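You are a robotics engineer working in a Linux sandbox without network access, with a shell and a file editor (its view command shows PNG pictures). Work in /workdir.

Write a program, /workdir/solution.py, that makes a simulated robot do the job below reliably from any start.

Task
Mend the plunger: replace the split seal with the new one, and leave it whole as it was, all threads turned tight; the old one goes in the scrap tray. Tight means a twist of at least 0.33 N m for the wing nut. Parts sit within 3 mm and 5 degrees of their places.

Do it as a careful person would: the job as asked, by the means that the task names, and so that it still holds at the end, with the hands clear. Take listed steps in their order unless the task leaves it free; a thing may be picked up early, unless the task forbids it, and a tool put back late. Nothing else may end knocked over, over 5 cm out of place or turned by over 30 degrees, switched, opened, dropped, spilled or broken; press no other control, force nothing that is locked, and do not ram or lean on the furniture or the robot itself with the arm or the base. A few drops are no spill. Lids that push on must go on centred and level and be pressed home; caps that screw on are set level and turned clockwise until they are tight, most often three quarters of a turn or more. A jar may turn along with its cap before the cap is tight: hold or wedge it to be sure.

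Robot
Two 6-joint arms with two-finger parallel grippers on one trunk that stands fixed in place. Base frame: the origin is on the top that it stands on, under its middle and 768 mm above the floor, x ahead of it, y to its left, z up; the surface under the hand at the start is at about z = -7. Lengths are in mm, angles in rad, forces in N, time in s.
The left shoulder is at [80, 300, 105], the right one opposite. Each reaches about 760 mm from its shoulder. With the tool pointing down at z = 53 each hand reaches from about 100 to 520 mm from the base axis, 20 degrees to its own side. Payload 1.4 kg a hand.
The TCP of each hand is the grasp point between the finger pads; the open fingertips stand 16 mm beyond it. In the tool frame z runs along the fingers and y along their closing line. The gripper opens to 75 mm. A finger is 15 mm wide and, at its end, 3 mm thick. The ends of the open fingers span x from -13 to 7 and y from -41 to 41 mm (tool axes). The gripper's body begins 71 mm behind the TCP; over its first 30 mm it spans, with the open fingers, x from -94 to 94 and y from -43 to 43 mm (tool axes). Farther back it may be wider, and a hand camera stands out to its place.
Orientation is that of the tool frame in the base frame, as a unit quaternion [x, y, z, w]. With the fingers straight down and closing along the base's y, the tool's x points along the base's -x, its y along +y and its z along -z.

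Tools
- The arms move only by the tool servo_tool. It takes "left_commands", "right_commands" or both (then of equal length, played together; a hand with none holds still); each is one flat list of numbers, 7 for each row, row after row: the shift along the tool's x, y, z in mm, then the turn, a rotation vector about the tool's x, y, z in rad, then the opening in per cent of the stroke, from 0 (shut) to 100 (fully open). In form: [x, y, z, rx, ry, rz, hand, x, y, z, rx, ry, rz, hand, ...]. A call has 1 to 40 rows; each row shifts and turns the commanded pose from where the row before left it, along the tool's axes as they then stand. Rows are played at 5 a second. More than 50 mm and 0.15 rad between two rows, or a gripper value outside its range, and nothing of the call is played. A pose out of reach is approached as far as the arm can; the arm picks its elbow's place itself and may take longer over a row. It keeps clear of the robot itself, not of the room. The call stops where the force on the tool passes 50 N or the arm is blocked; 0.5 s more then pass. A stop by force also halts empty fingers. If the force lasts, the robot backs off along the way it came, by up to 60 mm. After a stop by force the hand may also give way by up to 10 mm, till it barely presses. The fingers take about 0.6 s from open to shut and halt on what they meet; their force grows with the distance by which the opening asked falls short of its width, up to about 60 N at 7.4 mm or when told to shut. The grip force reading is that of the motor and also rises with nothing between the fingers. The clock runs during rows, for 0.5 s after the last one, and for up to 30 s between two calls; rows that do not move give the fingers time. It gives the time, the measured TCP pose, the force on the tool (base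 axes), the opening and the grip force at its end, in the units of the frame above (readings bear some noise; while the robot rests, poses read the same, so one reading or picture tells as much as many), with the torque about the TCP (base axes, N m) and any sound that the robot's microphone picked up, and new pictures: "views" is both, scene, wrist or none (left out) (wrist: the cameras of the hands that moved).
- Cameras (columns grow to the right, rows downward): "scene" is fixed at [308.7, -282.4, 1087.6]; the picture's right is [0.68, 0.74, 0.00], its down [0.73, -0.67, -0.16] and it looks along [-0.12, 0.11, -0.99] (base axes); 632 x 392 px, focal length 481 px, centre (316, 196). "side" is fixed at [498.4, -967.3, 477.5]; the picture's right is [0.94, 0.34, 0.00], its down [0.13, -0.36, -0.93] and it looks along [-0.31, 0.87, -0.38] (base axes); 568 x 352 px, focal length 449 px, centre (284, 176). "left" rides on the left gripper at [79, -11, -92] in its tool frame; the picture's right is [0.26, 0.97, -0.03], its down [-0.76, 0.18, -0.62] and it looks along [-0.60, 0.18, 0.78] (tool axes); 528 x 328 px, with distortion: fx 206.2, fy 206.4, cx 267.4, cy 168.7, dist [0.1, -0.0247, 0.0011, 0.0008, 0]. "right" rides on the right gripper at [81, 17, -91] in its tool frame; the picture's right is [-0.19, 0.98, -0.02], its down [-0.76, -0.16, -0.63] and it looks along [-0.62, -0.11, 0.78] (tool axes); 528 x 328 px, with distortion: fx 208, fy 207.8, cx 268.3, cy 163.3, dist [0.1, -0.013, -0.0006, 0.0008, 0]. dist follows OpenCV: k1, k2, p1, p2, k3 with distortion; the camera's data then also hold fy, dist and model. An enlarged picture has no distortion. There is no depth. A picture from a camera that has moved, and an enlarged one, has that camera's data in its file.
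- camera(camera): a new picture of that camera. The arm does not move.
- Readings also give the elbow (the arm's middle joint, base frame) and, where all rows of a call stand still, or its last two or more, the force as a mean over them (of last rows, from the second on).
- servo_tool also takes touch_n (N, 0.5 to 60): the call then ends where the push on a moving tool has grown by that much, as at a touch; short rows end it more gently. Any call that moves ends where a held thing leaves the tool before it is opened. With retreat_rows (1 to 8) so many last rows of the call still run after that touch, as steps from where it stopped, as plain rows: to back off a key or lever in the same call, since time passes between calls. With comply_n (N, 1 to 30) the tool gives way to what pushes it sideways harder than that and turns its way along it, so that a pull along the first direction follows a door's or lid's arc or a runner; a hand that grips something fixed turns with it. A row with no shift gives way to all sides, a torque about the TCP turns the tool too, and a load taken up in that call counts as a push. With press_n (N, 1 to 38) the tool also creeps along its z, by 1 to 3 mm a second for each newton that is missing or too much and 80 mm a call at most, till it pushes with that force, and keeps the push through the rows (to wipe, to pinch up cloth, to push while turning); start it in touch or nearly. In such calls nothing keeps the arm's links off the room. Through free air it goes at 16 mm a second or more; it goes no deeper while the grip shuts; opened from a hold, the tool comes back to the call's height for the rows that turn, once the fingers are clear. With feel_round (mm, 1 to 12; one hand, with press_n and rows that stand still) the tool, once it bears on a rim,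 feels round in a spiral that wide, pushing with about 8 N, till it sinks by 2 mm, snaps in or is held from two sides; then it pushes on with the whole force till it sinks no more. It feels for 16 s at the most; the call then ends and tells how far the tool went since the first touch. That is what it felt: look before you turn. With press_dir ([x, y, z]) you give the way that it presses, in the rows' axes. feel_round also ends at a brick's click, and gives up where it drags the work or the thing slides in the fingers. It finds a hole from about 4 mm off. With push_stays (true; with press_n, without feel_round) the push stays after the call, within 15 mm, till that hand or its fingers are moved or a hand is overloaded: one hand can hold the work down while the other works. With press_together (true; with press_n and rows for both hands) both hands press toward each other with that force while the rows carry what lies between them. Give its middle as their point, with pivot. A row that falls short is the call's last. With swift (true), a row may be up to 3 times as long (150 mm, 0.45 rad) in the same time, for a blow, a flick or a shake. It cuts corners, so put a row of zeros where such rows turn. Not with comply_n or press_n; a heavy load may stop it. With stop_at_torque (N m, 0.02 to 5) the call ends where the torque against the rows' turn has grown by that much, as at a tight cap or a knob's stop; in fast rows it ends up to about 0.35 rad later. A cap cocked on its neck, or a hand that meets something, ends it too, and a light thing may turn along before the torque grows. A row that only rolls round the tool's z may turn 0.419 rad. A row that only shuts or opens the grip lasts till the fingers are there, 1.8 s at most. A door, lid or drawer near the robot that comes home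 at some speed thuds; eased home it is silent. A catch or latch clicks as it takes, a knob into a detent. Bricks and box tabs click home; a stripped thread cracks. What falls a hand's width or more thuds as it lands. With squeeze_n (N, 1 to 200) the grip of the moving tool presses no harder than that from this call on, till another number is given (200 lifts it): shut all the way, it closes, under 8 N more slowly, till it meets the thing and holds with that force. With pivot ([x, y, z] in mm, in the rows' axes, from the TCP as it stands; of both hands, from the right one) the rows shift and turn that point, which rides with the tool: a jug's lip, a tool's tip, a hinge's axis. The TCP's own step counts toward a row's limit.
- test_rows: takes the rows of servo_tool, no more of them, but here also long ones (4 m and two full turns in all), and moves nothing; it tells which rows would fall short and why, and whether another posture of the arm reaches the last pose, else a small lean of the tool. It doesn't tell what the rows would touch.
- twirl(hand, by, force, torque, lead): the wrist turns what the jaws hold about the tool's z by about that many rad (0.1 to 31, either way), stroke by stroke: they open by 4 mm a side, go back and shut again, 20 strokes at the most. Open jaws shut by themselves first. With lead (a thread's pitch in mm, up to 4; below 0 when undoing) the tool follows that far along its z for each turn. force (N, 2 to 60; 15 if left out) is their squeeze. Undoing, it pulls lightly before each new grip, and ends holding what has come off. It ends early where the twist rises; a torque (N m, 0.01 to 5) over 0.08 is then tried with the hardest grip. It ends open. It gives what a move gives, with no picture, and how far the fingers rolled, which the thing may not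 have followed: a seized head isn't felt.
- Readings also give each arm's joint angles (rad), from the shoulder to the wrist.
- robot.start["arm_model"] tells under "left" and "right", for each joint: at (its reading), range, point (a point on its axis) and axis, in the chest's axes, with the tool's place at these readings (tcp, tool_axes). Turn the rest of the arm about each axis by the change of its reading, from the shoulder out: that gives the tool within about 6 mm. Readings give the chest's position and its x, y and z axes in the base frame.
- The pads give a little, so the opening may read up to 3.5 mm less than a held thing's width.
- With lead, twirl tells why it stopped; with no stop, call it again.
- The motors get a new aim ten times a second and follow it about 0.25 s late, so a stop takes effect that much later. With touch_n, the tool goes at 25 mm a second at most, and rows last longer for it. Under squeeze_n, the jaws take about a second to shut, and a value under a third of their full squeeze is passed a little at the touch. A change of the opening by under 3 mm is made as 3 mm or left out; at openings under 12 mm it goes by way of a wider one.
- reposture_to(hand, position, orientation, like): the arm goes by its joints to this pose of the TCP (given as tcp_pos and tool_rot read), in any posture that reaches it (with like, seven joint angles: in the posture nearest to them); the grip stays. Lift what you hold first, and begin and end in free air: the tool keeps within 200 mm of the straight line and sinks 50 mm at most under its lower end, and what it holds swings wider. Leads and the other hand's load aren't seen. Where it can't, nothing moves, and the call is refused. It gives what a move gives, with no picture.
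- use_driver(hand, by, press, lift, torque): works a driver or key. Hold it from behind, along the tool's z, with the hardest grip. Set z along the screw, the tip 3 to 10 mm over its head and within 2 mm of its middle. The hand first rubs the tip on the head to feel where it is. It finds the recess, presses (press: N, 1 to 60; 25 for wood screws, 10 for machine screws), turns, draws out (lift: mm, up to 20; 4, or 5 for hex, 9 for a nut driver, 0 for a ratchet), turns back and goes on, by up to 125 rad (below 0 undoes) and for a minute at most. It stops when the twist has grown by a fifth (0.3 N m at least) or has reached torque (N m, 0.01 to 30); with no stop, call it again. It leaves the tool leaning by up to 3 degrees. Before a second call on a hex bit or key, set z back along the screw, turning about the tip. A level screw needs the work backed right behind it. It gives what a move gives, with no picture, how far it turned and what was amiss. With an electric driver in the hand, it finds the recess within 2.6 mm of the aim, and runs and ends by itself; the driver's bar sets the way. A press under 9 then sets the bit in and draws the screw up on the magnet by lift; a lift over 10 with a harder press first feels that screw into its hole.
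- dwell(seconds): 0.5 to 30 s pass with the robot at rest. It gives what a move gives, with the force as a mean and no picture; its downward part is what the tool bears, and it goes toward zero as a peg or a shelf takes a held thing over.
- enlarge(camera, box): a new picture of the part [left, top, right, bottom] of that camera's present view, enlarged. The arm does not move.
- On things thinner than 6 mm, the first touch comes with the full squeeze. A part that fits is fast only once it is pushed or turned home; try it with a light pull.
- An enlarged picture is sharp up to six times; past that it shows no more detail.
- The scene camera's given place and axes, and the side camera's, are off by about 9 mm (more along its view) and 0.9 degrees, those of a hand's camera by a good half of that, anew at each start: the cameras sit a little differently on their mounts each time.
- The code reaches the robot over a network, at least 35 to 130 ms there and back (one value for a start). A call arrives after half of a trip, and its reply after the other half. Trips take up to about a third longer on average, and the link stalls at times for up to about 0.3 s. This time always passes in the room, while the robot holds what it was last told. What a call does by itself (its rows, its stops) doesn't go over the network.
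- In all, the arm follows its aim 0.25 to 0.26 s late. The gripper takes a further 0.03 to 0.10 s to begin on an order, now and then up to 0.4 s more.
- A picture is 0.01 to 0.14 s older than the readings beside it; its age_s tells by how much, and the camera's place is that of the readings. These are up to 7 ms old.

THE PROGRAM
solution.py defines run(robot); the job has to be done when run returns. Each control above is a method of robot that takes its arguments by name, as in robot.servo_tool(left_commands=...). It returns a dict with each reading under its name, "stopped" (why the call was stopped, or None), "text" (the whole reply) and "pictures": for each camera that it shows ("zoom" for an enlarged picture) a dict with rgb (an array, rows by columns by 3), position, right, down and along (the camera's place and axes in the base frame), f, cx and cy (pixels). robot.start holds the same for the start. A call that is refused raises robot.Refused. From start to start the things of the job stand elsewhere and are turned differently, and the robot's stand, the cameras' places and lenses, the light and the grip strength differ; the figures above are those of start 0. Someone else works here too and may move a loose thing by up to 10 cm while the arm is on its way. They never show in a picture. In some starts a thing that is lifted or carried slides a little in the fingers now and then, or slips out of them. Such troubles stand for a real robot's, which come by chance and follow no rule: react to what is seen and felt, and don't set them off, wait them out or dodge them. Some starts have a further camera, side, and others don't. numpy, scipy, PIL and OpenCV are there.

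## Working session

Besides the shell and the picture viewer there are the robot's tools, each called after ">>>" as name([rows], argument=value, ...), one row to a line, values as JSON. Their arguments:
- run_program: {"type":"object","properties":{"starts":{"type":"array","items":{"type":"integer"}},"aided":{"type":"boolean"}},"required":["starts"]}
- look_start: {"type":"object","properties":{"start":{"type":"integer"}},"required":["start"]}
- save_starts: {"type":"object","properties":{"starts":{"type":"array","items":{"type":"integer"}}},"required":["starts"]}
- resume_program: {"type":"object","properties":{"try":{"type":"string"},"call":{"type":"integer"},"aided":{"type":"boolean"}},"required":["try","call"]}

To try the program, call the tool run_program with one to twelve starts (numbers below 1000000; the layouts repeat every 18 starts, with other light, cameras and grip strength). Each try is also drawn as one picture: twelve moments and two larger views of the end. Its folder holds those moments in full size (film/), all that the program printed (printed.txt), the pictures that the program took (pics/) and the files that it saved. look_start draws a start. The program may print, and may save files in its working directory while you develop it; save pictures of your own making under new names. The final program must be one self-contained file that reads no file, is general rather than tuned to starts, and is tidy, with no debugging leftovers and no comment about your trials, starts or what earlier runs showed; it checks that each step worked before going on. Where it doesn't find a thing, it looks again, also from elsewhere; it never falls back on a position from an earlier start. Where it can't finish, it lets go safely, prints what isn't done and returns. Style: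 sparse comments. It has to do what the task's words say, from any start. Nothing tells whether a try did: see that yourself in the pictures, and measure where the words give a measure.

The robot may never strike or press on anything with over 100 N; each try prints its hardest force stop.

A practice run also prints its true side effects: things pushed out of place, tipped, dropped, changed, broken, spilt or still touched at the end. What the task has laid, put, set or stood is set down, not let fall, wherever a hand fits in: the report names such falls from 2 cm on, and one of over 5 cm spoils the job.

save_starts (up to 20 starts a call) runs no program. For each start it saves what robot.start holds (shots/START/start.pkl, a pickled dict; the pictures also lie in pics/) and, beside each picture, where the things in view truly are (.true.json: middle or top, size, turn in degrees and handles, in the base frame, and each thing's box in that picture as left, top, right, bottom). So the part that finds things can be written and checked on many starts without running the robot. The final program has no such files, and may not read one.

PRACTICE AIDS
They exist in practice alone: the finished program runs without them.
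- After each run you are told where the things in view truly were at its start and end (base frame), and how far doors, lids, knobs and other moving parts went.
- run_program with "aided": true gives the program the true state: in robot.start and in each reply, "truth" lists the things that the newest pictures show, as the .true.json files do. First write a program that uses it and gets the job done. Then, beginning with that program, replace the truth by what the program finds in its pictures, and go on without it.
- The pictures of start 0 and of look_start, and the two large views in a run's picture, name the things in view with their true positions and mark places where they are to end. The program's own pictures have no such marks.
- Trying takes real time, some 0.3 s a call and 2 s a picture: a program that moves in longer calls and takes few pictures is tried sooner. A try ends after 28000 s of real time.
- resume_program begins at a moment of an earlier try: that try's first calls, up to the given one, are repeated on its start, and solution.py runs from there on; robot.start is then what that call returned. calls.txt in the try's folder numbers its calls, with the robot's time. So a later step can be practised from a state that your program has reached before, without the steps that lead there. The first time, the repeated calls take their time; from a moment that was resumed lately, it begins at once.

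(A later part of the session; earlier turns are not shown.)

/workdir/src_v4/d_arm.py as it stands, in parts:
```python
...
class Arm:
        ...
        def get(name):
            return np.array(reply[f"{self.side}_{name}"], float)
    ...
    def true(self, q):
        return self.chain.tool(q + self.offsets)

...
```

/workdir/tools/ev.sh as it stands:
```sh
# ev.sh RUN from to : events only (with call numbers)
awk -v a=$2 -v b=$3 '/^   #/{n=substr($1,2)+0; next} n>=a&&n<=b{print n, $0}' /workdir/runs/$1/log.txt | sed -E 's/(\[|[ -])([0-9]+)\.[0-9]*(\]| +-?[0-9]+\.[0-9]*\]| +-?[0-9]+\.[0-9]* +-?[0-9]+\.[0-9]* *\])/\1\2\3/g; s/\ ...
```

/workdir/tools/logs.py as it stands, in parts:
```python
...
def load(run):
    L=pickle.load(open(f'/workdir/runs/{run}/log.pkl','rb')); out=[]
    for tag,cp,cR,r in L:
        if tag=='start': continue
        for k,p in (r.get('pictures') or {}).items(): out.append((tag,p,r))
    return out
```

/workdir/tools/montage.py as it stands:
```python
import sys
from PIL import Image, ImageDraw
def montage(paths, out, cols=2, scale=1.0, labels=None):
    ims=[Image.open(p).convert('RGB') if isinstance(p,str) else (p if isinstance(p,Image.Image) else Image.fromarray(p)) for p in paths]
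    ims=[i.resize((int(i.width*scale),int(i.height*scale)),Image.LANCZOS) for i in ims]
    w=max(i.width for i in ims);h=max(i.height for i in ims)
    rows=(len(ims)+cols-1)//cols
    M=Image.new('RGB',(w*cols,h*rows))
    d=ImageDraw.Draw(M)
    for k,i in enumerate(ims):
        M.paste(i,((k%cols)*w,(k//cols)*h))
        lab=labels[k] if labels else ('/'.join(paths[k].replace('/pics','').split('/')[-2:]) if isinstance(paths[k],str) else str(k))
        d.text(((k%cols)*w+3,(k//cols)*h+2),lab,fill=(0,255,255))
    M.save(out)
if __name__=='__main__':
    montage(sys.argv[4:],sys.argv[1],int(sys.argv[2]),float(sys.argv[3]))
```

```bash
cd /workdir && cat tools/truths.py; ls shots | tr '\n' ' '; python3 - <<'EOF'
import glob,json,collections
c=collections.Counter()
for d in sorted(glob.glob('/workdir/shots/*')):
    seen={}
    for f in glob.glob(d+'/pics/*.true.json'):
        j=json.load(open(f))
        L=j if isinstance(j,list) else j.get('things',j)
        for t in L: seen[t['name']]=t
    for n,t in seen.items(): c[(n,t.get('tilt'))]+=1
print(sorted(c.items(),key=str))
print(seen['new seal'])
EOF
sh tools/ev.sh 028_start46 150 330 170 | head -90
```

```text
import json,glob,pickle,sys
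import numpy as np
def truth(n):
    T={}
    for f in glob.glob(f'/workdir/shots/{n}/pics/*.true.json'):
        for t in json.load(open(f))['things']: T[t['name']]=t
    return T
def start(n): return pickle.load(open(f'/workdir/shots/{n}/start.pkl','rb'))
if __name__=='__main__':
  for n in map(int,sys.argv[1:]):
    T=truth(n); s=start(n)
    print(n,list(s['pictures']),'scene',s['pictures']['scene']['position'],s['pictures']['scene']['f'],s['pictures']['scene']['rgb'].shape, s['left_tcp_pos'],s['right_tcp_pos'])
    for k in ['wing nut','brass follower','split seal','new seal','scrap tray','leaflet']:
        t=T.get(k)
        if t: print('    ',k,[int(v) for v in t['centre']],[int(v) for v in t['size']],t['yaw'],t['tilt'],t['foot_top_z'])
    print('     other',[(k,[int(v) for v in t.get('centre',t.get('top'))]) for k,t in T.items() if k not in ['wing nut','brass follower','split seal','new seal','scrap tray','leaflet','pump scrap']])
0 1 10 101 11 119 12 13 137 14 15 155 16 17 18 19 2 20 21 22 23 24 25 26 27 28 29 3 30 31 32 33 34 35 4 47 5 6 65 7 8 83 9 [(('brass follower', 0), 43), (('leaflet', 0), 39), (('leaflet', 113), 1), (('leaflet', 3), 1), (('mosquito coil box', 0), 19), (('mosquito coil box', 90), 8), (('new seal', 0), 42), (('pump barrel', 0), 22), (('pump scrap', None), 43), (('scrap tray', 0), 43), (('soap box', 0), 27), (('soap box', 90), 6), (('split seal', 0), 43), (('wing nut', 0), 43)]
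{'name': 'new seal', 'centre': [113.0, -106.0, 8.0], 'size': [46.0, 45.0, 16.0], 'yaw': 170.0, 'tilt': 0, 'foot_top_z': [0.0, 16.0]}
153 rec hand follower [153 -69.78 11.83] tilt 0 0.82 0.96 TRUE [157, -69, 8] t0
153 STEP put the split seal in the scrap tray
153 choose [ 288 -157.03 128.19] 0 0 15
153 travel [ 288 -157.03 128.19] 156 16
157 inspect split seal on the post [-0.3 0.2 -0.2 | 0 -0.1 0.1] 0.85 0.94 off seat [0.1 -0.2 -0.0 | -0 -0.0 0] tilt 0 TRUE [294, -154, 70] t0
163 TROUBLE the split seal has slipped
168 choose [ 288 -157.03 146.79] 0 0 15
168 travel [ 288 -157.03 146.79] 12 2
171 inspect split seal on the post [-0.7 0.1 -0.1 | 0 -0.2 0.1] 0.81 0.96 off seat [-0.0 -0.1 15.1 | -0 -0.0 0] tilt 0 TRUE [295, -154, 85] t1
173 choose [ 288 -157.03 128.19] 0 0 15
173 travel [ 288 -157.03 128.19] 12 2
176 inspect split seal on the post [-0.4 0.6 -0.2 | 0 -0.2 0.1] 0.84 0.96 off seat [-0.0 -0.0 15.0 | -0 -0.0 0] tilt 0 TRUE [295, -154, 85] t1
181 held split seal [0.0 0.2 -0.3 | -0 0.5 0] tilt 1 0.87 TRUE [294, -153, 118] t2
181 choose [223 82.13 21.89] 0 217 15
181 travel [223 82.13 91.89] 313 19
185 tray [222 88.08 -1.42] 87.0 (111, 132) 0.7211361674148048
185 choose [222 88.2 21.89] 0 220 15
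185 travel [222 88.2 69.89] 85 3
196 rec hand split seal [222 87.76 14.69] tilt 1 0.94 1.00 TRUE [228, 89, 8] t0
196 rec hand split seal [222 87.74 14.72] tilt 1 0.94 1.00 TRUE [228, 89, 8] t0
196 warmth split seal 0.28851986
196 in tray 23 [0 0.73]
196 STEP fit the new seal
196 choose [ 358 -235.4 17.97] -18 398 127
196 travel [ 358 -235.4 50.18] 586 26
201 rec hand new seal [ 359 -236. 5.38] tilt 0 0.93 0.97 TRUE [366, -232, 4] t0
201 warmth new seal 0.8812806
201 choose [ 359 -236. 16.97] -21 413 127
210 held new seal [-0.3 0.0 0.2 | -0 -0.1 0] tilt 0 0.92 TRUE [365, -234, 26] t0
210 choose [ 289 -156.65 130.4 ] 0 0 15
210 travel [ 289 -156.65 137.4 ] 237 14
214 inspect new seal in the hand [-0.6 -0.3 -0.1 | 0 -0.2 0] 0.88 0.86 off seat [1.6 -0.9 54.0 | -0 0.3 -92.6] tilt 0 TRUE [296, -154, 124] t0
222 pushed -0.9730785105981994 20.09395165922099 [ 2 0.9 14.1]
225 choose [ 288 -157.03 128.19] 0 1 15
225 travel [ 288 -157.03 128.19] 12 2
228 inspect new seal on the post [-0.5 0.8 -0.4 | 0 -0.2 0.1] 0.81 0.97 off seat [0.2 -0.7 -0.0 | 0 0.0 -0] tilt 0 TRUE [294, -154, 71] t1
228 STEP put the follower back
228 choose [153 -69.77 29.62] -5 54 163
228 travel [153 -69.77 60.17] 136 16
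232 rec hand follower [153 -69.67 11.4 ] tilt 0 0.80 0.94 TRUE [157, -69, 8] t0
232 choose [153 -69.67 29.19] 2 74 163
244 held follower [-0.3 0.2 -7.2 | -0 -0.1 0] tilt 0 0.82 TRUE [158, -69, 12] t1
244 choose [ 288 -156.68 148.17] 0 0 15
244 travel [ 288 -156.68 155.17] 301 23
248 TROUBLE the arm was stopped on its way (stopped in row 1 (right hand): the held thing left the tool; the commanded pose is now the measured one)
251 choose [ 288 -157.03 155.7 ] 0 0 15
251 travel [ 288 -157.03 155.7 ] 240 21
254 inspect follower on the post [-0.4 -0.1 -0.1 | 0 -0.2 0.1] 0.88 0.25 off seat [0.0 -0.1 0.1 | 0 0.0 -0] tilt 0 TRUE [163, -70, 8] t0
254 choose [ 233 -400. 179.58] 0 300 38
254 travel [ 232 -399.86 179.57] 90 15
258 rec Scene follower [160 -73.96 13.78] tilt 163 0.78 1.00 TRUE [163, -70, 8] t0
258 choose [159 -73.65 33.53] 85 2394 190
258 travel [159 -73.65 66.72] 310 27
264 rec hand follower [158 -71.64 12.65] tilt 1 0.34 0.93 TRUE [163, -70, 8] t0
264 choose [158 -71.72 30.44] 85 208 161
271 held follower [-1.4 0.2 -0.5 | -0 -0.2 0] tilt 1 0.90 TRUE [162, -72, 30] t1
271 choose [ 287 -157.65 140.89] 0 0 15
271 travel [ 287 -157.65 147.89] 365 31
276 inspect follower in the hand [-1.0 -0.6 0.2 | -0 -0.2 0.2] 0.88 0.87 off seat [0.8 0.4 47.1 | 0 1.5 106.8] tilt 1 TRUE [295, -153, 125] t1
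282 pushed -0.5235641374219853 8.477842875533995 [2 2.2 7.7]
285 choose [ 288 -157.03 128.19] 0 1 15
285 travel [ 288 -157.03 128.19] 12 2
288 inspect follower on the post [0.0 -0.2 -0.2 | 0 -0.3 -0] 0.81 0.90 off seat [0.1 -0.2 -0.0 | 0 0.0 -0] tilt 0 TRUE [294, -154, 78] t1
288 inspect new seal on the post [0.4 -0.0 -0.4 | 0 -0.3 0.1] 0.81 0.96 off seat [0.2 -0.6 -0.0 | 0 0.0 -0] tilt 0 TRUE [294, -154, 71] t1
288 STEP screw the wing nut tight
288 choose [ 323 -356. 15.56] 0 269 6
288 travel [ 323 -356. 51.84] 151 23
293 rec hand wing nut [ 324 -355.58 5.77] tilt 0 0.84 0.98 TRUE [331, -352, 6] t0
293 choose [ 324 -355.59 14.77] -1 299 6
299 held wing nut [-0.3 0.2 0.4 | -0 -0.8 0.9] tilt 1 0.90 TRUE [330, -352, 27] t0
299 choose [ 288 -156.95 124.84] 105 0 15
299 travel [ 288 -156.95 131.84] 453 27
304 inspect wing nut in the hand [0.3 -0.3 0.4 | -0 -0.0 0.2] 0.91 0.90 off seat [0.1 -1.2 20.1 | 0 0.4 3.8] tilt 1 TRUE [294, -156, 121] t1
313 nut entered 3.8330976197940743 4.184715651366261
317 inspect wing nut on the post [-0.1 -0.1 0.1 | -0 -0.1 0.1] 0.90 0.95 off seat [0.5 0.2 7.6 | -0 0.2 170] tilt 0 TRUE [294, -154, 108] t0
324 inspect wing nut on the post [-0.1 0.2 0.4 | -0 -0.1 0.1] 0.89 0.94 off seat [0.5 0.1 6.9 | -0 0.1 169.2] tilt 0 TRUE [294, -154, 108] t0
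```

>>> run_program(starts=[49,50,51,52,53,173,191,62,67,69,70,71], aided=true)

```text
start 49: the program ran to its end; ended at 834 s after 451 calls; force stops 0; side effects: none; picture: runs/029_start49/film.png
truly, at the start (base frame, mm): new seal middle [212.0, 9.0, 7.0], turned -5.0 degrees; brass follower middle [235.0, 165.0, 78.0], turned -131.0 degrees; wing nut middle [235.0, 165.0, 101.0], turned 7.0 degrees; split seal middle [235.0, 165.0, 71.0], turned -131.0 degrees; pump scrap top [329.0, 282.0, 3.0], turned -106.0 degrees; scrap tray middle [329.0, 282.0, 11.0], turned -106.0 degrees; leaflet middle [419.0, 50.0, 120.0], turned -129.0 degrees; soap box middle [778.0, 162.0, 42.0], turned -18.0 degrees
truly, at the end (base frame, mm): new seal middle [235.0, 166.0, 71.0], turned 129.0 degrees; brass follower middle [235.0, 165.0, 78.0], turned -140.0 degrees; wing nut middle [235.0, 165.0, 99.0], turned -115.0 degrees; split seal middle [330.0, 281.0, 11.0], turned -97.0 degrees; pump scrap top [329.0, 282.0, 3.0], turned -106.0 degrees; leaflet middle [419.0, 50.0, 120.0], turned -129.0 degrees; scrap tray middle [329.0, 282.0, 11.0], turned -106.0 degrees
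The plunger is mended.

start 50: the program ran to its end; ended at 920 s after 517 calls; force stops 0; side effects: none; picture: runs/029_start50/film.png
truly, at the start (base frame, mm): new seal middle [215.0, -244.0, 3.0], turned -107.0 degrees; brass follower middle [220.0, -67.0, 70.0], turned -96.0 degrees; wing nut middle [220.0, -67.0, 90.0], turned -96.0 degrees; split seal middle [220.0, -67.0, 63.0], turned -96.0 degrees; pump scrap top [158.0, 85.0, -1.0], turned -118.0 degrees; soap box middle [618.0, 258.0, 22.0], turned -52.0 degrees; leaflet middle [534.0, -60.0, 116.0], turned -80.0 degrees; pump barrel middle [464.0, -580.0, 118.0], turned -123.0 degrees; mosquito coil box middle [664.0, 386.0, 13.0], turned -78.0 degrees; scrap tray middle [158.0, 85.0, 6.0], turned -118.0 degrees
truly, at the end (base frame, mm): new seal middle [220.0, -67.0, 63.0], turned -24.0 degrees; brass follower middle [220.0, -67.0, 70.0], turned -130.0 degrees; wing nut middle [220.0, -67.0, 90.0], turned 52.0 degrees; split seal middle [157.0, 85.0, 6.0], turned -150.0 degrees; pump scrap top [158.0, 85.0, -1.0], turned -118.0 degrees; soap box middle [618.0, 258.0, 22.0], turned -52.0 degrees; mosquito coil box middle [664.0, 386.0, 13.0], turned -78.0 degrees; scrap tray middle [158.0, 85.0, 6.0], turned -118.0 degrees; leaflet middle [534.0, -60.0, 116.0], turned -80.0 degrees; pump barrel middle [464.0, -580.0, 118.0], turned -123.0 degrees
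The plunger is mended.

start 51: the program ran to its end; ended at 806 s after 437 calls; force stops 0; side effects: none; picture: runs/029_start51/film.png
truly, at the start (base frame, mm): new seal middle [282.0, 64.0, 0.0], turned -24.0 degrees; brass follower middle [347.0, 213.0, 81.0], turned -135.0 degrees; wing nut middle [347.0, 213.0, 106.0], turned -57.0 degrees; split seal middle [347.0, 213.0, 72.0], turned -135.0 degrees; pump scrap top [456.0, 494.0, -5.0], turned -158.0 degrees; pump barrel middle [244.0, -425.0, 120.0], turned 144.0 degrees; scrap tray middle [456.0, 494.0, 5.0], turned -158.0 degrees; leaflet middle [625.0, 84.0, 125.0], turned -125.0 degrees
truly, at the end (base frame, mm): new seal middle [347.0, 214.0, 72.0], turned 5.0 degrees; brass follower middle [347.0, 213.0, 81.0], turned -161.0 degrees; wing nut middle [347.0, 213.0, 105.0], turned -115.0 degrees; split seal middle [455.0, 498.0, 4.0], turned -31.0 degrees; pump scrap top [456.0, 494.0, -5.0], turned -158.0 degrees; pump barrel middle [244.0, -425.0, 120.0], turned 144.0 degrees; leaflet middle [625.0, 84.0, 125.0], turned -125.0 degrees
The plunger is mended.

start 52: the program ran to its end; ended at 722 s after 407 calls; force stops 0; side effects: none; picture: runs/029_start52/film.png
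truly, at the start (base frame, mm): new seal middle [205.0, -226.0, 6.0], turned 170.0 degrees; brass follower middle [265.0, -31.0, 82.0], turned -87.0 degrees; wing nut middle [265.0, -31.0, 105.0], turned 68.0 degrees; split seal middle [265.0, -31.0, 74.0], turned -87.0 degrees; pump scrap top [306.0, 236.0, 2.0], turned -89.0 degrees; scrap tray middle [306.0, 236.0, 11.0], turned -89.0 degrees; soap box middle [714.0, 347.0, 28.0], turned -41.0 degrees; leaflet middle [591.0, 18.0, 132.0], turned -88.0 degrees; pump barrel middle [690.0, -442.0, 140.0], turned 175.0 degrees; mosquito coil box middle [719.0, 523.0, 62.0], turned -46.0 degrees
truly, at the end (base frame, mm): new seal middle [264.0, -31.0, 74.0], turned -101.0 degrees; brass follower middle [265.0, -32.0, 82.0], turned -91.0 degrees; wing nut middle [265.0, -31.0, 104.0], turned 7.0 degrees; split seal middle [306.0, 240.0, 10.0], turned 32.0 degrees; pump scrap top [308.0, 236.0, 2.0], turned -89.0 degrees; scrap tray middle [308.0, 236.0, 11.0], turned -89.0 degrees
The plunger is mended.

start 53: the program ran to its end; ended at 653 s after 392 calls; force stops 0; side effects: none; picture: runs/029_start53/film.png
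truly, at the start (base frame, mm): new seal middle [521.0, -282.0, 7.0], turned -89.0 degrees; brass follower middle [407.0, -257.0, 85.0], turned -39.0 degrees; wing nut middle [407.0, -257.0, 110.0], turned -97.0 degrees; split seal middle [407.0, -257.0, 77.0], turned -39.0 degrees; pump scrap top [151.0, -115.0, 3.0], turned -42.0 degrees; soap box middle [365.0, 350.0, 26.0], turned -34.0 degrees; mosquito coil box middle [217.0, 463.0, 58.0], turned -1.0 degrees; leaflet middle [640.0, -71.0, 130.0], turned -37.0 degrees; scrap tray middle [151.0, -115.0, 11.0], turned -42.0 degrees
truly, at the end (base frame, mm): new seal middle [407.0, -257.0, 77.0], turned 32.0 degrees; brass follower middle [408.0, -257.0, 85.0], turned -82.0 degrees; wing nut middle [407.0, -257.0, 108.0], turned 103.0 degrees; split seal middle [153.0, -113.0, 11.0], turned 21.0 degrees; pump scrap top [151.0, -115.0, 3.0], turned -42.0 degrees; soap box middle [365.0, 350.0, 26.0], turned -34.0 degrees; mosquito coil box middle [217.0, 463.0, 58.0], turned -1.0 degrees; scrap tray middle [151.0, -115.0, 11.0], turned -42.0 degrees; leaflet middle [640.0, -71.0, 130.0], turned -37.0 degrees
The plunger is mended.

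start 173: the program ran to its end; ended at 1090 s after 750 calls; force stops 0; side effects: none; picture: runs/029_start173/film.png
truly, at the start (base frame, mm): new seal middle [302.0, 1.0, 6.0], turned 64.0 degrees; brass follower middle [363.0, 106.0, 73.0], turned -180.0 degrees; wing nut middle [363.0, 106.0, 94.0], turned 88.0 degrees; split seal middle [363.0, 106.0, 66.0], turned -180.0 degrees; pump scrap top [597.0, 210.0, 2.0], turned 162.0 degrees; leaflet middle [420.0, -156.0, 120.0], turned 149.0 degrees; scrap tray middle [597.0, 210.0, 10.0], turned 162.0 degrees; pump barrel middle [-134.0, -190.0, 123.0], turned 169.0 degrees
truly, at the end (base frame, mm): new seal middle [302.0, 1.0, 6.0], turned 64.0 degrees; brass follower middle [207.0, 164.0, 9.0], turned 171.0 degrees; wing nut middle [339.0, 256.0, 7.0], turned -9.0 degrees; split seal middle [596.0, 213.0, 9.0], turned -65.0 degrees; pump scrap top [596.0, 210.0, 2.0], turned 163.0 degrees; leaflet middle [420.0, -156.0, 120.0], turned 149.0 degrees; scrap tray middle [596.0, 210.0, 10.0], turned 163.0 degrees; pump barrel middle [-134.0, -190.0, 123.0], turned 169.0 degrees
Gave up, because the new seal is nowhere to be seen. Not done: fit the new seal, put the follower back, screw the wing nut tight, withdraw the hand.

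start 191: the program ran to its end; ended at 670 s after 378 calls; force stops 0; side effects: none; picture: runs/029_start191/film.png
truly, at the start (base frame, mm): new seal middle [300.0, -3.0, 5.0], turned 62.0 degrees; brass follower middle [363.0, 106.0, 73.0], turned -180.0 degrees; wing nut middle [363.0, 106.0, 94.0], turned 88.0 degrees; split seal middle [363.0, 106.0, 66.0], turned -180.0 degrees; pump scrap top [597.0, 210.0, 2.0], turned 162.0 degrees; leaflet middle [373.0, -209.0, 112.0], turned 150.0 degrees; scrap tray middle [597.0, 210.0, 10.0], turned 162.0 degrees; pump barrel middle [-134.0, -190.0, 123.0], turned 169.0 degrees
truly, at the end (base frame, mm): new seal middle [363.0, 106.0, 66.0], turned 71.0 degrees; brass follower middle [363.0, 107.0, 73.0], turned 177.0 degrees; wing nut middle [363.0, 106.0, 93.0], turned -110.0 degrees; split seal middle [598.0, 210.0, 9.0], turned -50.0 degrees; pump scrap top [597.0, 210.0, 2.0], turned 162.0 degrees; leaflet middle [373.0, -209.0, 112.0], turned 150.0 degrees; pump barrel middle [-134.0, -190.0, 123.0], turned 169.0 degrees
The plunger is mended.

start 62: the program ran to its end; ended at 672 s after 351 calls; force stops 0; side effects: none; picture: runs/029_start62/film.png
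truly, at the start (base frame, mm): new seal middle [353.0, 37.0, -1.0], turned 58.0 degrees; brass follower middle [194.0, 238.0, 71.0], turned -87.0 degrees; wing nut middle [194.0, 238.0, 93.0], turned -89.0 degrees; split seal middle [194.0, 238.0, 63.0], turned -87.0 degrees; pump scrap top [92.0, 470.0, -5.0], turned -127.0 degrees; leaflet middle [412.0, 318.0, 107.0], turned -98.0 degrees; pump barrel middle [485.0, -124.0, 110.0], turned -124.0 degrees; scrap tray middle [92.0, 470.0, 2.0], turned -127.0 degrees; soap box middle [615.0, 553.0, 17.0], turned -131.0 degrees
truly, at the end (base frame, mm): new seal middle [195.0, 238.0, 63.0], turned 122.0 degrees; brass follower middle [195.0, 238.0, 71.0], turned -58.0 degrees; wing nut middle [194.0, 238.0, 92.0], turned -57.0 degrees; split seal middle [92.0, 467.0, 3.0], turned 126.0 degrees; pump scrap top [92.0, 470.0, -5.0], turned -127.0 degrees; scrap tray middle [92.0, 470.0, 2.0], turned -127.0 degrees; pump barrel middle [485.0, -124.0, 110.0], turned -124.0 degrees; leaflet middle [412.0, 318.0, 107.0], turned -98.0 degrees
The plunger is mended.

start 67: the program ran to its end; ended at 734 s after 387 calls; force stops 0; side effects: none; picture: runs/029_start67/film.png
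truly, at the start (base frame, mm): new seal middle [212.0, 9.0, 7.0], turned -5.0 degrees; brass follower middle [235.0, 165.0, 78.0], turned -131.0 degrees; wing nut middle [235.0, 165.0, 101.0], turned 7.0 degrees; split seal middle [235.0, 165.0, 71.0], turned -131.0 degrees; pump scrap top [329.0, 282.0, 3.0], turned -106.0 degrees; scrap tray middle [329.0, 282.0, 11.0], turned -106.0 degrees; leaflet middle [419.0, 50.0, 120.0], turned -129.0 degrees; pump barrel middle [206.0, -398.0, 125.0], turned 134.0 degrees; soap box middle [778.0, 162.0, 42.0], turned -19.0 degrees
truly, at the end (base frame, mm): new seal middle [236.0, 166.0, 71.0], turned 131.0 degrees; brass follower middle [235.0, 165.0, 78.0], turned -160.0 degrees; wing nut middle [235.0, 165.0, 99.0], turned -107.0 degrees; split seal middle [329.0, 284.0, 11.0], turned -98.0 degrees; pump scrap top [329.0, 282.0, 3.0], turned -106.0 degrees; pump barrel middle [206.0, -398.0, 125.0], turned 134.0 degrees; leaflet middle [419.0, 50.0, 120.0], turned -129.0 degrees; scrap tray middle [329.0, 282.0, 11.0], turned -106.0 degrees
The plunger is mended.

start 69: the program ran to its end; ended at 789 s after 433 calls; force stops 0; side effects: none; picture: runs/029_start69/film.png
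truly, at the start (base frame, mm): new seal middle [282.0, 64.0, 0.0], turned -24.0 degrees; brass follower middle [347.0, 213.0, 81.0], turned -135.0 degrees; wing nut middle [347.0, 213.0, 106.0], turned -57.0 degrees; split seal middle [347.0, 213.0, 72.0], turned -135.0 degrees; pump scrap top [456.0, 494.0, -5.0], turned -158.0 degrees; pump barrel middle [244.0, -425.0, 120.0], turned 144.0 degrees; scrap tray middle [456.0, 494.0, 5.0], turned -158.0 degrees; leaflet middle [625.0, 84.0, 125.0], turned -125.0 degrees
truly, at the end (base frame, mm): new seal middle [347.0, 214.0, 72.0], turned -1.0 degrees; brass follower middle [347.0, 213.0, 81.0], turned -138.0 degrees; wing nut middle [347.0, 213.0, 105.0], turned -118.0 degrees; split seal middle [457.0, 496.0, 4.0], turned -31.0 degrees; pump scrap top [456.0, 494.0, -5.0], turned -158.0 degrees; pump barrel middle [244.0, -425.0, 120.0], turned 144.0 degrees; leaflet middle [625.0, 84.0, 125.0], turned -125.0 degrees
The plunger is mended.

start 70: the program ran to its end; ended at 672 s after 365 calls; force stops 0; side effects: none; picture: runs/029_start70/film.png
truly, at the start (base frame, mm): new seal middle [205.0, -226.0, 6.0], turned 170.0 degrees; brass follower middle [265.0, -31.0, 82.0], turned -87.0 degrees; wing nut middle [265.0, -31.0, 105.0], turned 68.0 degrees; split seal middle [265.0, -31.0, 74.0], turned -87.0 degrees; pump scrap top [306.0, 236.0, 2.0], turned -89.0 degrees; scrap tray middle [306.0, 236.0, 11.0], turned -89.0 degrees; soap box middle [714.0, 347.0, 28.0], turned -41.0 degrees; leaflet middle [591.0, 18.0, 132.0], turned -88.0 degrees; pump barrel middle [690.0, -442.0, 140.0], turned 175.0 degrees; mosquito coil box middle [719.0, 523.0, 62.0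], turned -46.0 degrees
truly, at the end (base frame, mm): new seal middle [265.0, -31.0, 74.0], turned -109.0 degrees; brass follower middle [264.0, -32.0, 82.0], turned -85.0 degrees; wing nut middle [265.0, -31.0, 104.0], turned 5.0 degrees; split seal middle [309.0, 238.0, 10.0], turned 31.0 degrees; pump scrap top [308.0, 234.0, 2.0], turned -89.0 degrees; scrap tray middle [308.0, 234.0, 11.0], turned -89.0 degrees
The plunger is mended.

start 71: the program ran to its end; ended at 648 s after 379 calls; force stops 0; side effects: none; picture: runs/029_start71/film.png
truly, at the start (base frame, mm): new seal middle [521.0, -282.0, 7.0], turned -89.0 degrees; brass follower middle [407.0, -257.0, 85.0], turned -39.0 degrees; wing nut middle [407.0, -257.0, 110.0], turned -92.0 degrees; split seal middle [407.0, -257.0, 77.0], turned -39.0 degrees; pump scrap top [151.0, -115.0, 3.0], turned -42.0 degrees; soap box middle [365.0, 350.0, 26.0], turned -34.0 degrees; leaflet middle [640.0, -71.0, 130.0], turned -37.0 degrees; scrap tray middle [151.0, -115.0, 11.0], turned -42.0 degrees
truly, at the end (base frame, mm): new seal middle [406.0, -257.0, 77.0], turned -33.0 degrees; brass follower middle [407.0, -258.0, 85.0], turned -45.0 degrees; wing nut middle [407.0, -257.0, 108.0], turned 100.0 degrees; split seal middle [151.0, -114.0, 11.0], turned 20.0 degrees; pump scrap top [151.0, -115.0, 3.0], turned -42.0 degrees; soap box middle [365.0, 350.0, 26.0], turned -34.0 degrees; scrap tray middle [151.0, -115.0, 11.0], turned -42.0 degrees; leaflet middle [640.0, -71.0, 130.0], turned -37.0 degrees
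The plunger is mended.
```

```bash
cd /workdir; for d in runs/029_*; do echo "== $d"; grep -E "TROUBLE|DROP|ERROR|thud|crack" $d/log.txt | cut -c1-140 | head -8; done; grep -n -E "STEP|leaflet|new seal" runs/029_start173/log.txt | cut -c1-170 | head -40
```

```text
== runs/029_start173
TROUBLE the new seal is not where it should lie
TROUBLE the new seal is not where it should lie
TROUBLE the new seal is nowhere to be seen
TROUBLE the new seal is nowhere to be seen
TROUBLE the new seal is not where it should lie
TROUBLE the new seal is nowhere to be seen
TROUBLE the new seal is nowhere to be seen
TROUBLE the new seal is nowhere to be seen
== runs/029_start191
== runs/029_start49
TROUBLE the arm was stopped on its way (stopped in row 4 (left hand): the held thing left the tool; the commanded pose is now the measured o
== runs/029_start50
TROUBLE the follower is not where it should lie
   #287 t=499 travel<centre_over_stud n=31 p=[ 296.2 -139.2  166.2] roll=19 err=[70.2 -69.1 31.3 | 0.8 -0.7 -1.7] F=[ 0.2  0.6 -0.5] T=[-0.0
TROUBLE the arm was stopped on its way (stopped in row 24 (right hand): the held thing left the tool; the commanded pose is now the measured
TROUBLE the wing nut does not go onto the stud
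== runs/029_start51
TROUBLE the follower has slipped
== runs/029_start52
TROUBLE the follower has slipped
== runs/029_start53
TROUBLE the new seal is not where it should lie
== runs/029_start62
== runs/029_start67
== runs/029_start69
TROUBLE the wing nut does not go onto the stud
== runs/029_start70
== runs/029_start71
1:leaflet 0.7821640783106942 [469.92 -86.36   2.62 384.68   0.38 226.16]
2:STEP find the plunger and the scrap tray
5:new seal [ 302.14 -409.89   -4.  ] [-0.9   0.73 -0.01] 0.35789474844932556
9:leaflet 0.7903259859109322 [470.08 -86.7    2.61 381.8    0.38 229.71]
10:new seal [ 300.76 -411.66   -4.  ] [-0.57  0.88 -0.  ] 0.37368422746658325
14:leaflet 0.7920964124454275 [469.81 -86.87   2.61 382.15   0.38 229.84]
15:new seal [ 302.29 -409.81   -4.  ] [ 2.37  3.8  -0.  ] 0.41578948497772217
16:new seal [ 300.76 -411.66   -4.  ] [-0.51  1.19  0.  ] 0.35789477825164795
20:leaflet 0.7925966166249936 [469.54 -85.96   2.61 381.72   0.38 228.2 ]
21:new seal [ 300.76 -411.66   -4.  ] [-0.82  1.09  0.01] 0.34210526943206787
25:leaflet 0.798073253115805 [470.07 -85.93   2.62 383.9    0.38 226.11]
26:new seal [ 300.76 -411.66   -4.  ] [-0.68  0.82 -0.  ] 0.3631579279899597
30:leaflet 0.8047346038094177 [470.22 -86.44   2.62 383.3    0.38 228.46]
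31:new seal [ 210.28 -417.51   -4.  ] [-0.48  0.85 -0.01] 0.38624337315559387
32:new seal [ 656.44 -421.45   -4.  ] [ 1.74 -0.5   0.  ] 0.21052631735801697
36:leaflet 0.8213122099984257 [470.26 -86.49   2.62 383.24   0.38 225.53]
37:STEP measure the plunger
59:STEP find the new seal
63:recognise Scene new seal [296.     3.9    3.45] tilt 0 0.53 0.54 TRUE [302.0, 1.0, 6.0] t2
64:recognise Scene new seal [376.25 -40.92  21.44] tilt 112 0.20 0.56 TRUE [302.0, 1.0, 6.0] t2
65:recognise Scene new seal [ 752.26 -319.83   20.64] tilt 118 0.25 0.46 TRUE [302.0, 1.0, 6.0] t2
66:recognise Scene new seal [793.92 416.24  20.26] tilt 77 0.02 0.29 TRUE [302.0, 1.0, 6.0] t2
67:recognise Scene new seal [394.21  71.04  19.71] tilt 81 0.07 0.37 TRUE [302.0, 1.0, 6.0] t2
68:recognise Scene new seal [448.81  94.17  19.93] tilt 81 0.08 0.50 TRUE [302.0, 1.0, 6.0] t2
72:recognise Scene new seal [296.01   3.97   3.53] tilt 0 0.52 0.53 TRUE [302.0, 1.0, 6.0] t2
73:recognise Scene new seal [295.9    3.97   3.36] tilt 0 0.52 0.55 TRUE [302.0, 1.0, 6.0] t2
74:recognise Scene new seal [376.21 -40.97  21.38] tilt 112 0.16 0.56 TRUE [302.0, 1.0, 6.0] t2
75:recognise Scene new seal [-29.61  16.16  21.53] tilt 92 0.26 0.56 TRUE [302.0, 1.0, 6.0] t2
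76:recognise Scene new seal [376.32 -40.92  21.39] tilt 112 0.27 0.50 TRUE [302.0, 1.0, 6.0] t2
77:recognise Scene new seal [ 798.5  -310.92   19.51] tilt 90 0.23 0.60 TRUE [302.0, 1.0, 6.0] t2
81:recognise HandCamera new seal [293.99   3.51   2.88] tilt 1 0.51 0.51 TRUE [302.0, 1.0, 6.0] t2
82:recognise HandCamera new seal [209.03 396.8    4.11] tilt 0 0.06 0.16 TRUE [302.0, 1.0, 6.0] t2
83:recognise HandCamera new seal [779.61 322.01  11.25] tilt 21 0.22 0.48 TRUE [302.0, 1.0, 6.0] t2
84:recognise HandCamera new seal [517.68 213.3   17.84] tilt 137 0.14 0.43 TRUE [302.0, 1.0, 6.0] t2
85:recognise HandCamera new seal [276.98 358.58  16.36] tilt 146 0.06 0.32 TRUE [302.0, 1.0, 6.0] t2
86:recognise HandCamera new seal [264.55  86.06  20.2 ] tilt 92 0.00 0.32 TRUE [302.0, 1.0, 6.0] t2
90:recognise HandCamera new seal [295.35   6.75   2.4 ] tilt 1 0.66 0.69 TRUE [302.0, 1.0, 6.0] t2
91:recognise HandCamera new seal [521.9  222.13  15.95] tilt 40 0.14 0.42 TRUE [302.0, 1.0, 6.0] t2
92:recognise HandCamera new seal [ 96.41 333.46  21.31] tilt 113 0.23 0.46 TRUE [302.0, 1.0, 6.0] t2
93:recognise HandCamera new seal [201.99 201.35  20.55] tilt 96 0.05 0.32 TRUE [302.0, 1.0, 6.0] t2
```

View /workdir/runs/029_start173/film.png

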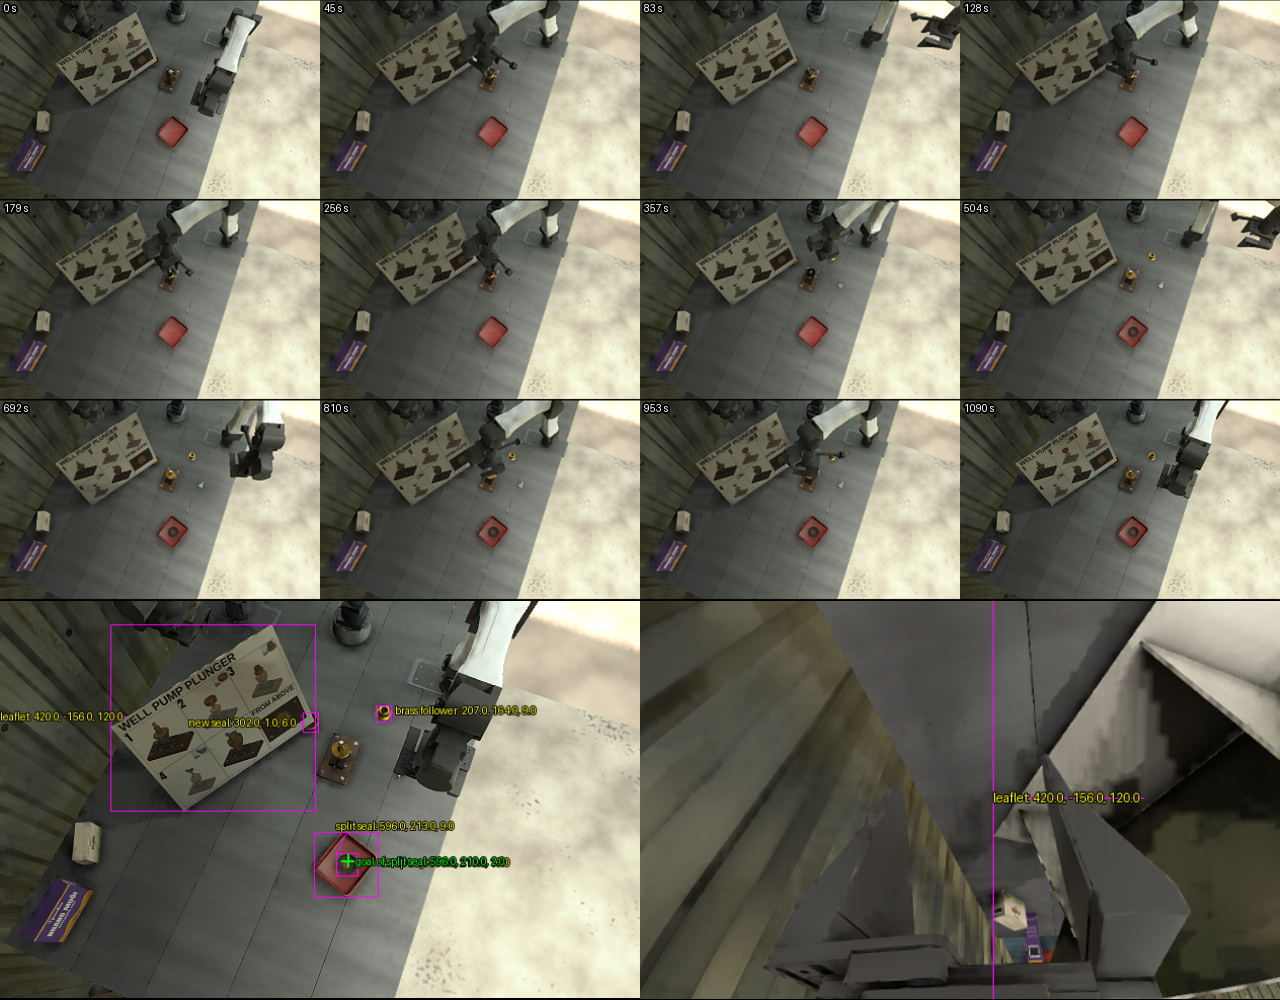

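```bash
cd /workdir/runs/029_start173 && grep -E "recognise Hand.*\[(29|30)[0-9]\.[0-9]* +-?[0-9]\.|recognise Hand.*\[ *(29|30)[0-9]\.[0-9]* +-?1?[0-9]\." log.txt | cut -c1-120 | head; ls v*_sight.jpg | head -40 | tr '\n' ' '; python3 /workdir/tools/truths.py 11 29 47 65 83 101 119 137 155 | grep -E "scene|leaflet|new seal" | cut -c1-120
```

```text
recognise HandCamera new seal [293.99   3.51   2.88] tilt 1 0.51 0.51 TRUE [302.0, 1.0, 6.0] t2
recognise HandCamera new seal [295.35   6.75   2.4 ] tilt 1 0.66 0.69 TRUE [302.0, 1.0, 6.0] t2
recognise HandCamera new seal [293.69   3.08   4.18] tilt 2 0.63 0.63 TRUE [302.0, 1.0, 6.0] t2
recognise HandCamera new seal [295.2    3.88   3.02] tilt 1 0.51 0.51 TRUE [302.0, 1.0, 6.0] t2
recognise HandCamera new seal [295.01   5.41   2.6 ] tilt 1 0.64 0.68 TRUE [302.0, 1.0, 6.0] t2
recognise HandCamera new seal [295.27   3.5    4.34] tilt 1 0.53 0.53 TRUE [302.0, 1.0, 6.0] t2
recognise HandCamera new seal [295.56   6.82   3.51] tilt 1 0.70 0.70 TRUE [302.0, 1.0, 6.0] t2
recognise HandCamera new seal [294.8    8.6    2.13] tilt 1 0.64 0.64 TRUE [302.0, 1.0, 6.0] t2
recognise HandCamera new seal [293.85   6.35   2.11] tilt 1 0.65 0.65 TRUE [302.0, 1.0, 6.0] t2
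recognise HandCamera new seal [294.15   4.76   2.89] tilt 1 0.70 0.70 TRUE [302.0, 1.0, 6.0] t2
v024_60_sight.jpg v025_61_sight.jpg v026_62_sight.jpg v027_63_sight.jpg v028_64_sight.jpg v029_65_sight.jpg v031_70_sight.jpg v032_71_sight.jpg v033_72_sight.jpg v034_73_sight.jpg v035_74_sight.jpg v036_75_sight.jpg v038_80_sight.jpg v039_81_sight.jpg v040_82_sight.jpg v041_83_sight.jpg v042_84_sight.jpg v043_85_sight.jpg v045_90_sight.jpg v046_91_sight.jpg v047_92_sight.jpg v048_93_sight.jpg v049_94_sight.jpg v050_95_sight.jpg v063_190_sight.jpg v067_213_sight.jpg v071_237_sight.jpg v072_238_sight.jpg v073_242_sight.jpg v075_249_sight.jpg v076_250_sight.jpg v077_251_sight.jpg v078_252_sight.jpg v079_253_sight.jpg v080_254_sight.jpg v082_259_sight.jpg v083_260_sight.jpg v084_261_sight.jpg v085_262_sight.jpg v086_263_sight.jpg 11 ['scene', 'right', 'left', 'side'] scene [ 683.9  318.7 1005.8] 394.7 (392, 632, 3) [398.2, 296.9, 114.2] [305.5, -29
     leaflet [391, -91, 122] [375, 170, 229] 136.0 3 [-2.0, 245.0]
29 ['scene', 'right', 'left', 'side'] scene [ 347.6   62.1 1025.7] 366.8 (392, 632, 3) [398.4, 296.5, 114.2] [496.6, -29
     new seal [300, -3, 5] [48, 47, 15] 62.0 0 [-2.0, 13.0]
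     leaflet [478, -142, 112] [375, 170, 229] 77.0 0 [-2.0, 227.0]
47 ['scene', 'right', 'left', 'side'] scene [ 518.8  206.7 1053.7] 381.1 (392, 632, 3) [398.1, 296.7, 114.0] [304.8, -29
     new seal [310, 11, 5] [48, 47, 15] 52.0 0 [-2.0, 13.0]
     leaflet [391, -170, 112] [375, 170, 229] 148.0 0 [-2.0, 227.0]
65 ['scene', 'right', 'left', 'side'] scene [ 317.   100.  1023.7] 451.2 (392, 632, 3) [398.2, 296.4, 114.1] [497.2, -29
     new seal [300, -3, 5] [48, 47, 15] 62.0 0 [-2.0, 13.0]
     leaflet [437, -136, 112] [375, 170, 229] 92.0 0 [-2.0, 227.0]
83 ['scene', 'right', 'left', 'side'] scene [578.1 353.1 999.2] 451.1 (392, 632, 3) [398.4, 296.5, 114.0] [306.7, -298.4
     new seal [312, 11, 5] [48, 47, 15] 52.0 0 [-2.0, 13.0]
     leaflet [327, -178, 112] [375, 170, 229] 129.0 0 [-2.0, 227.0]
101 ['scene', 'right', 'left', 'side'] scene [ 678.   225.6 1034.8] 355.6 (392, 632, 3) [398.2, 296.6, 113.9] [305.1, -2
     new seal [300, -3, 5] [48, 47, 15] 62.0 0 [-2.0, 13.0]
     leaflet [436, -210, 112] [375, 170, 229] 145.0 0 [-2.0, 227.0]
119 ['scene', 'right', 'left', 'side'] scene [ 308.6  120.7 1023.6] 538.5 (392, 632, 3) [398.4, 296.6, 114.3] [397.3, -2
     new seal [300, -3, 6] [48, 47, 15] 62.0 0 [-2.0, 13.0]
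     leaflet [393, -136, 117] [375, 170, 238] -174.0 0 [-2.0, 235.0]
137 ['scene', 'right', 'left', 'side'] scene [ 368.9 -285.  1022. ] 538.5 (392, 632, 3) [398.4, 296.7, 114.0] [397.2, -2
     new seal [300, -3, 6] [48, 47, 15] 62.0 0 [-2.0, 13.0]
     leaflet [653, 162, 39] [375, 170, 238] -90.0 113 [-94.0, 171.0]
155 ['scene', 'right', 'left', 'side'] scene [ 504.4  119.9 1061.1] 513.2 (392, 632, 3) [398.3, 296.5, 114.0] [308.4, -2
     new seal [300, -3, 5] [48, 47, 15] 62.0 0 [-2.0, 13.0]
     leaflet [416, -214, 112] [375, 170, 229] 131.0 0 [-2.0, 227.0]
```

```bash
cd /workdir/runs/029_start173 && python3 /workdir/tools/montage.py /tmp/m.png 3 0.8 v024_60_sight.jpg v038_80_sight.jpg v045_90_sight.jpg v073_242_sight.jpg v082_259_sight.jpg pics/000_side.png 2>&1 | tail -1; ls pics | head -5
```

```text
000_left.json
000_left.png
000_right.json
000_right.png
000_scene.json
```

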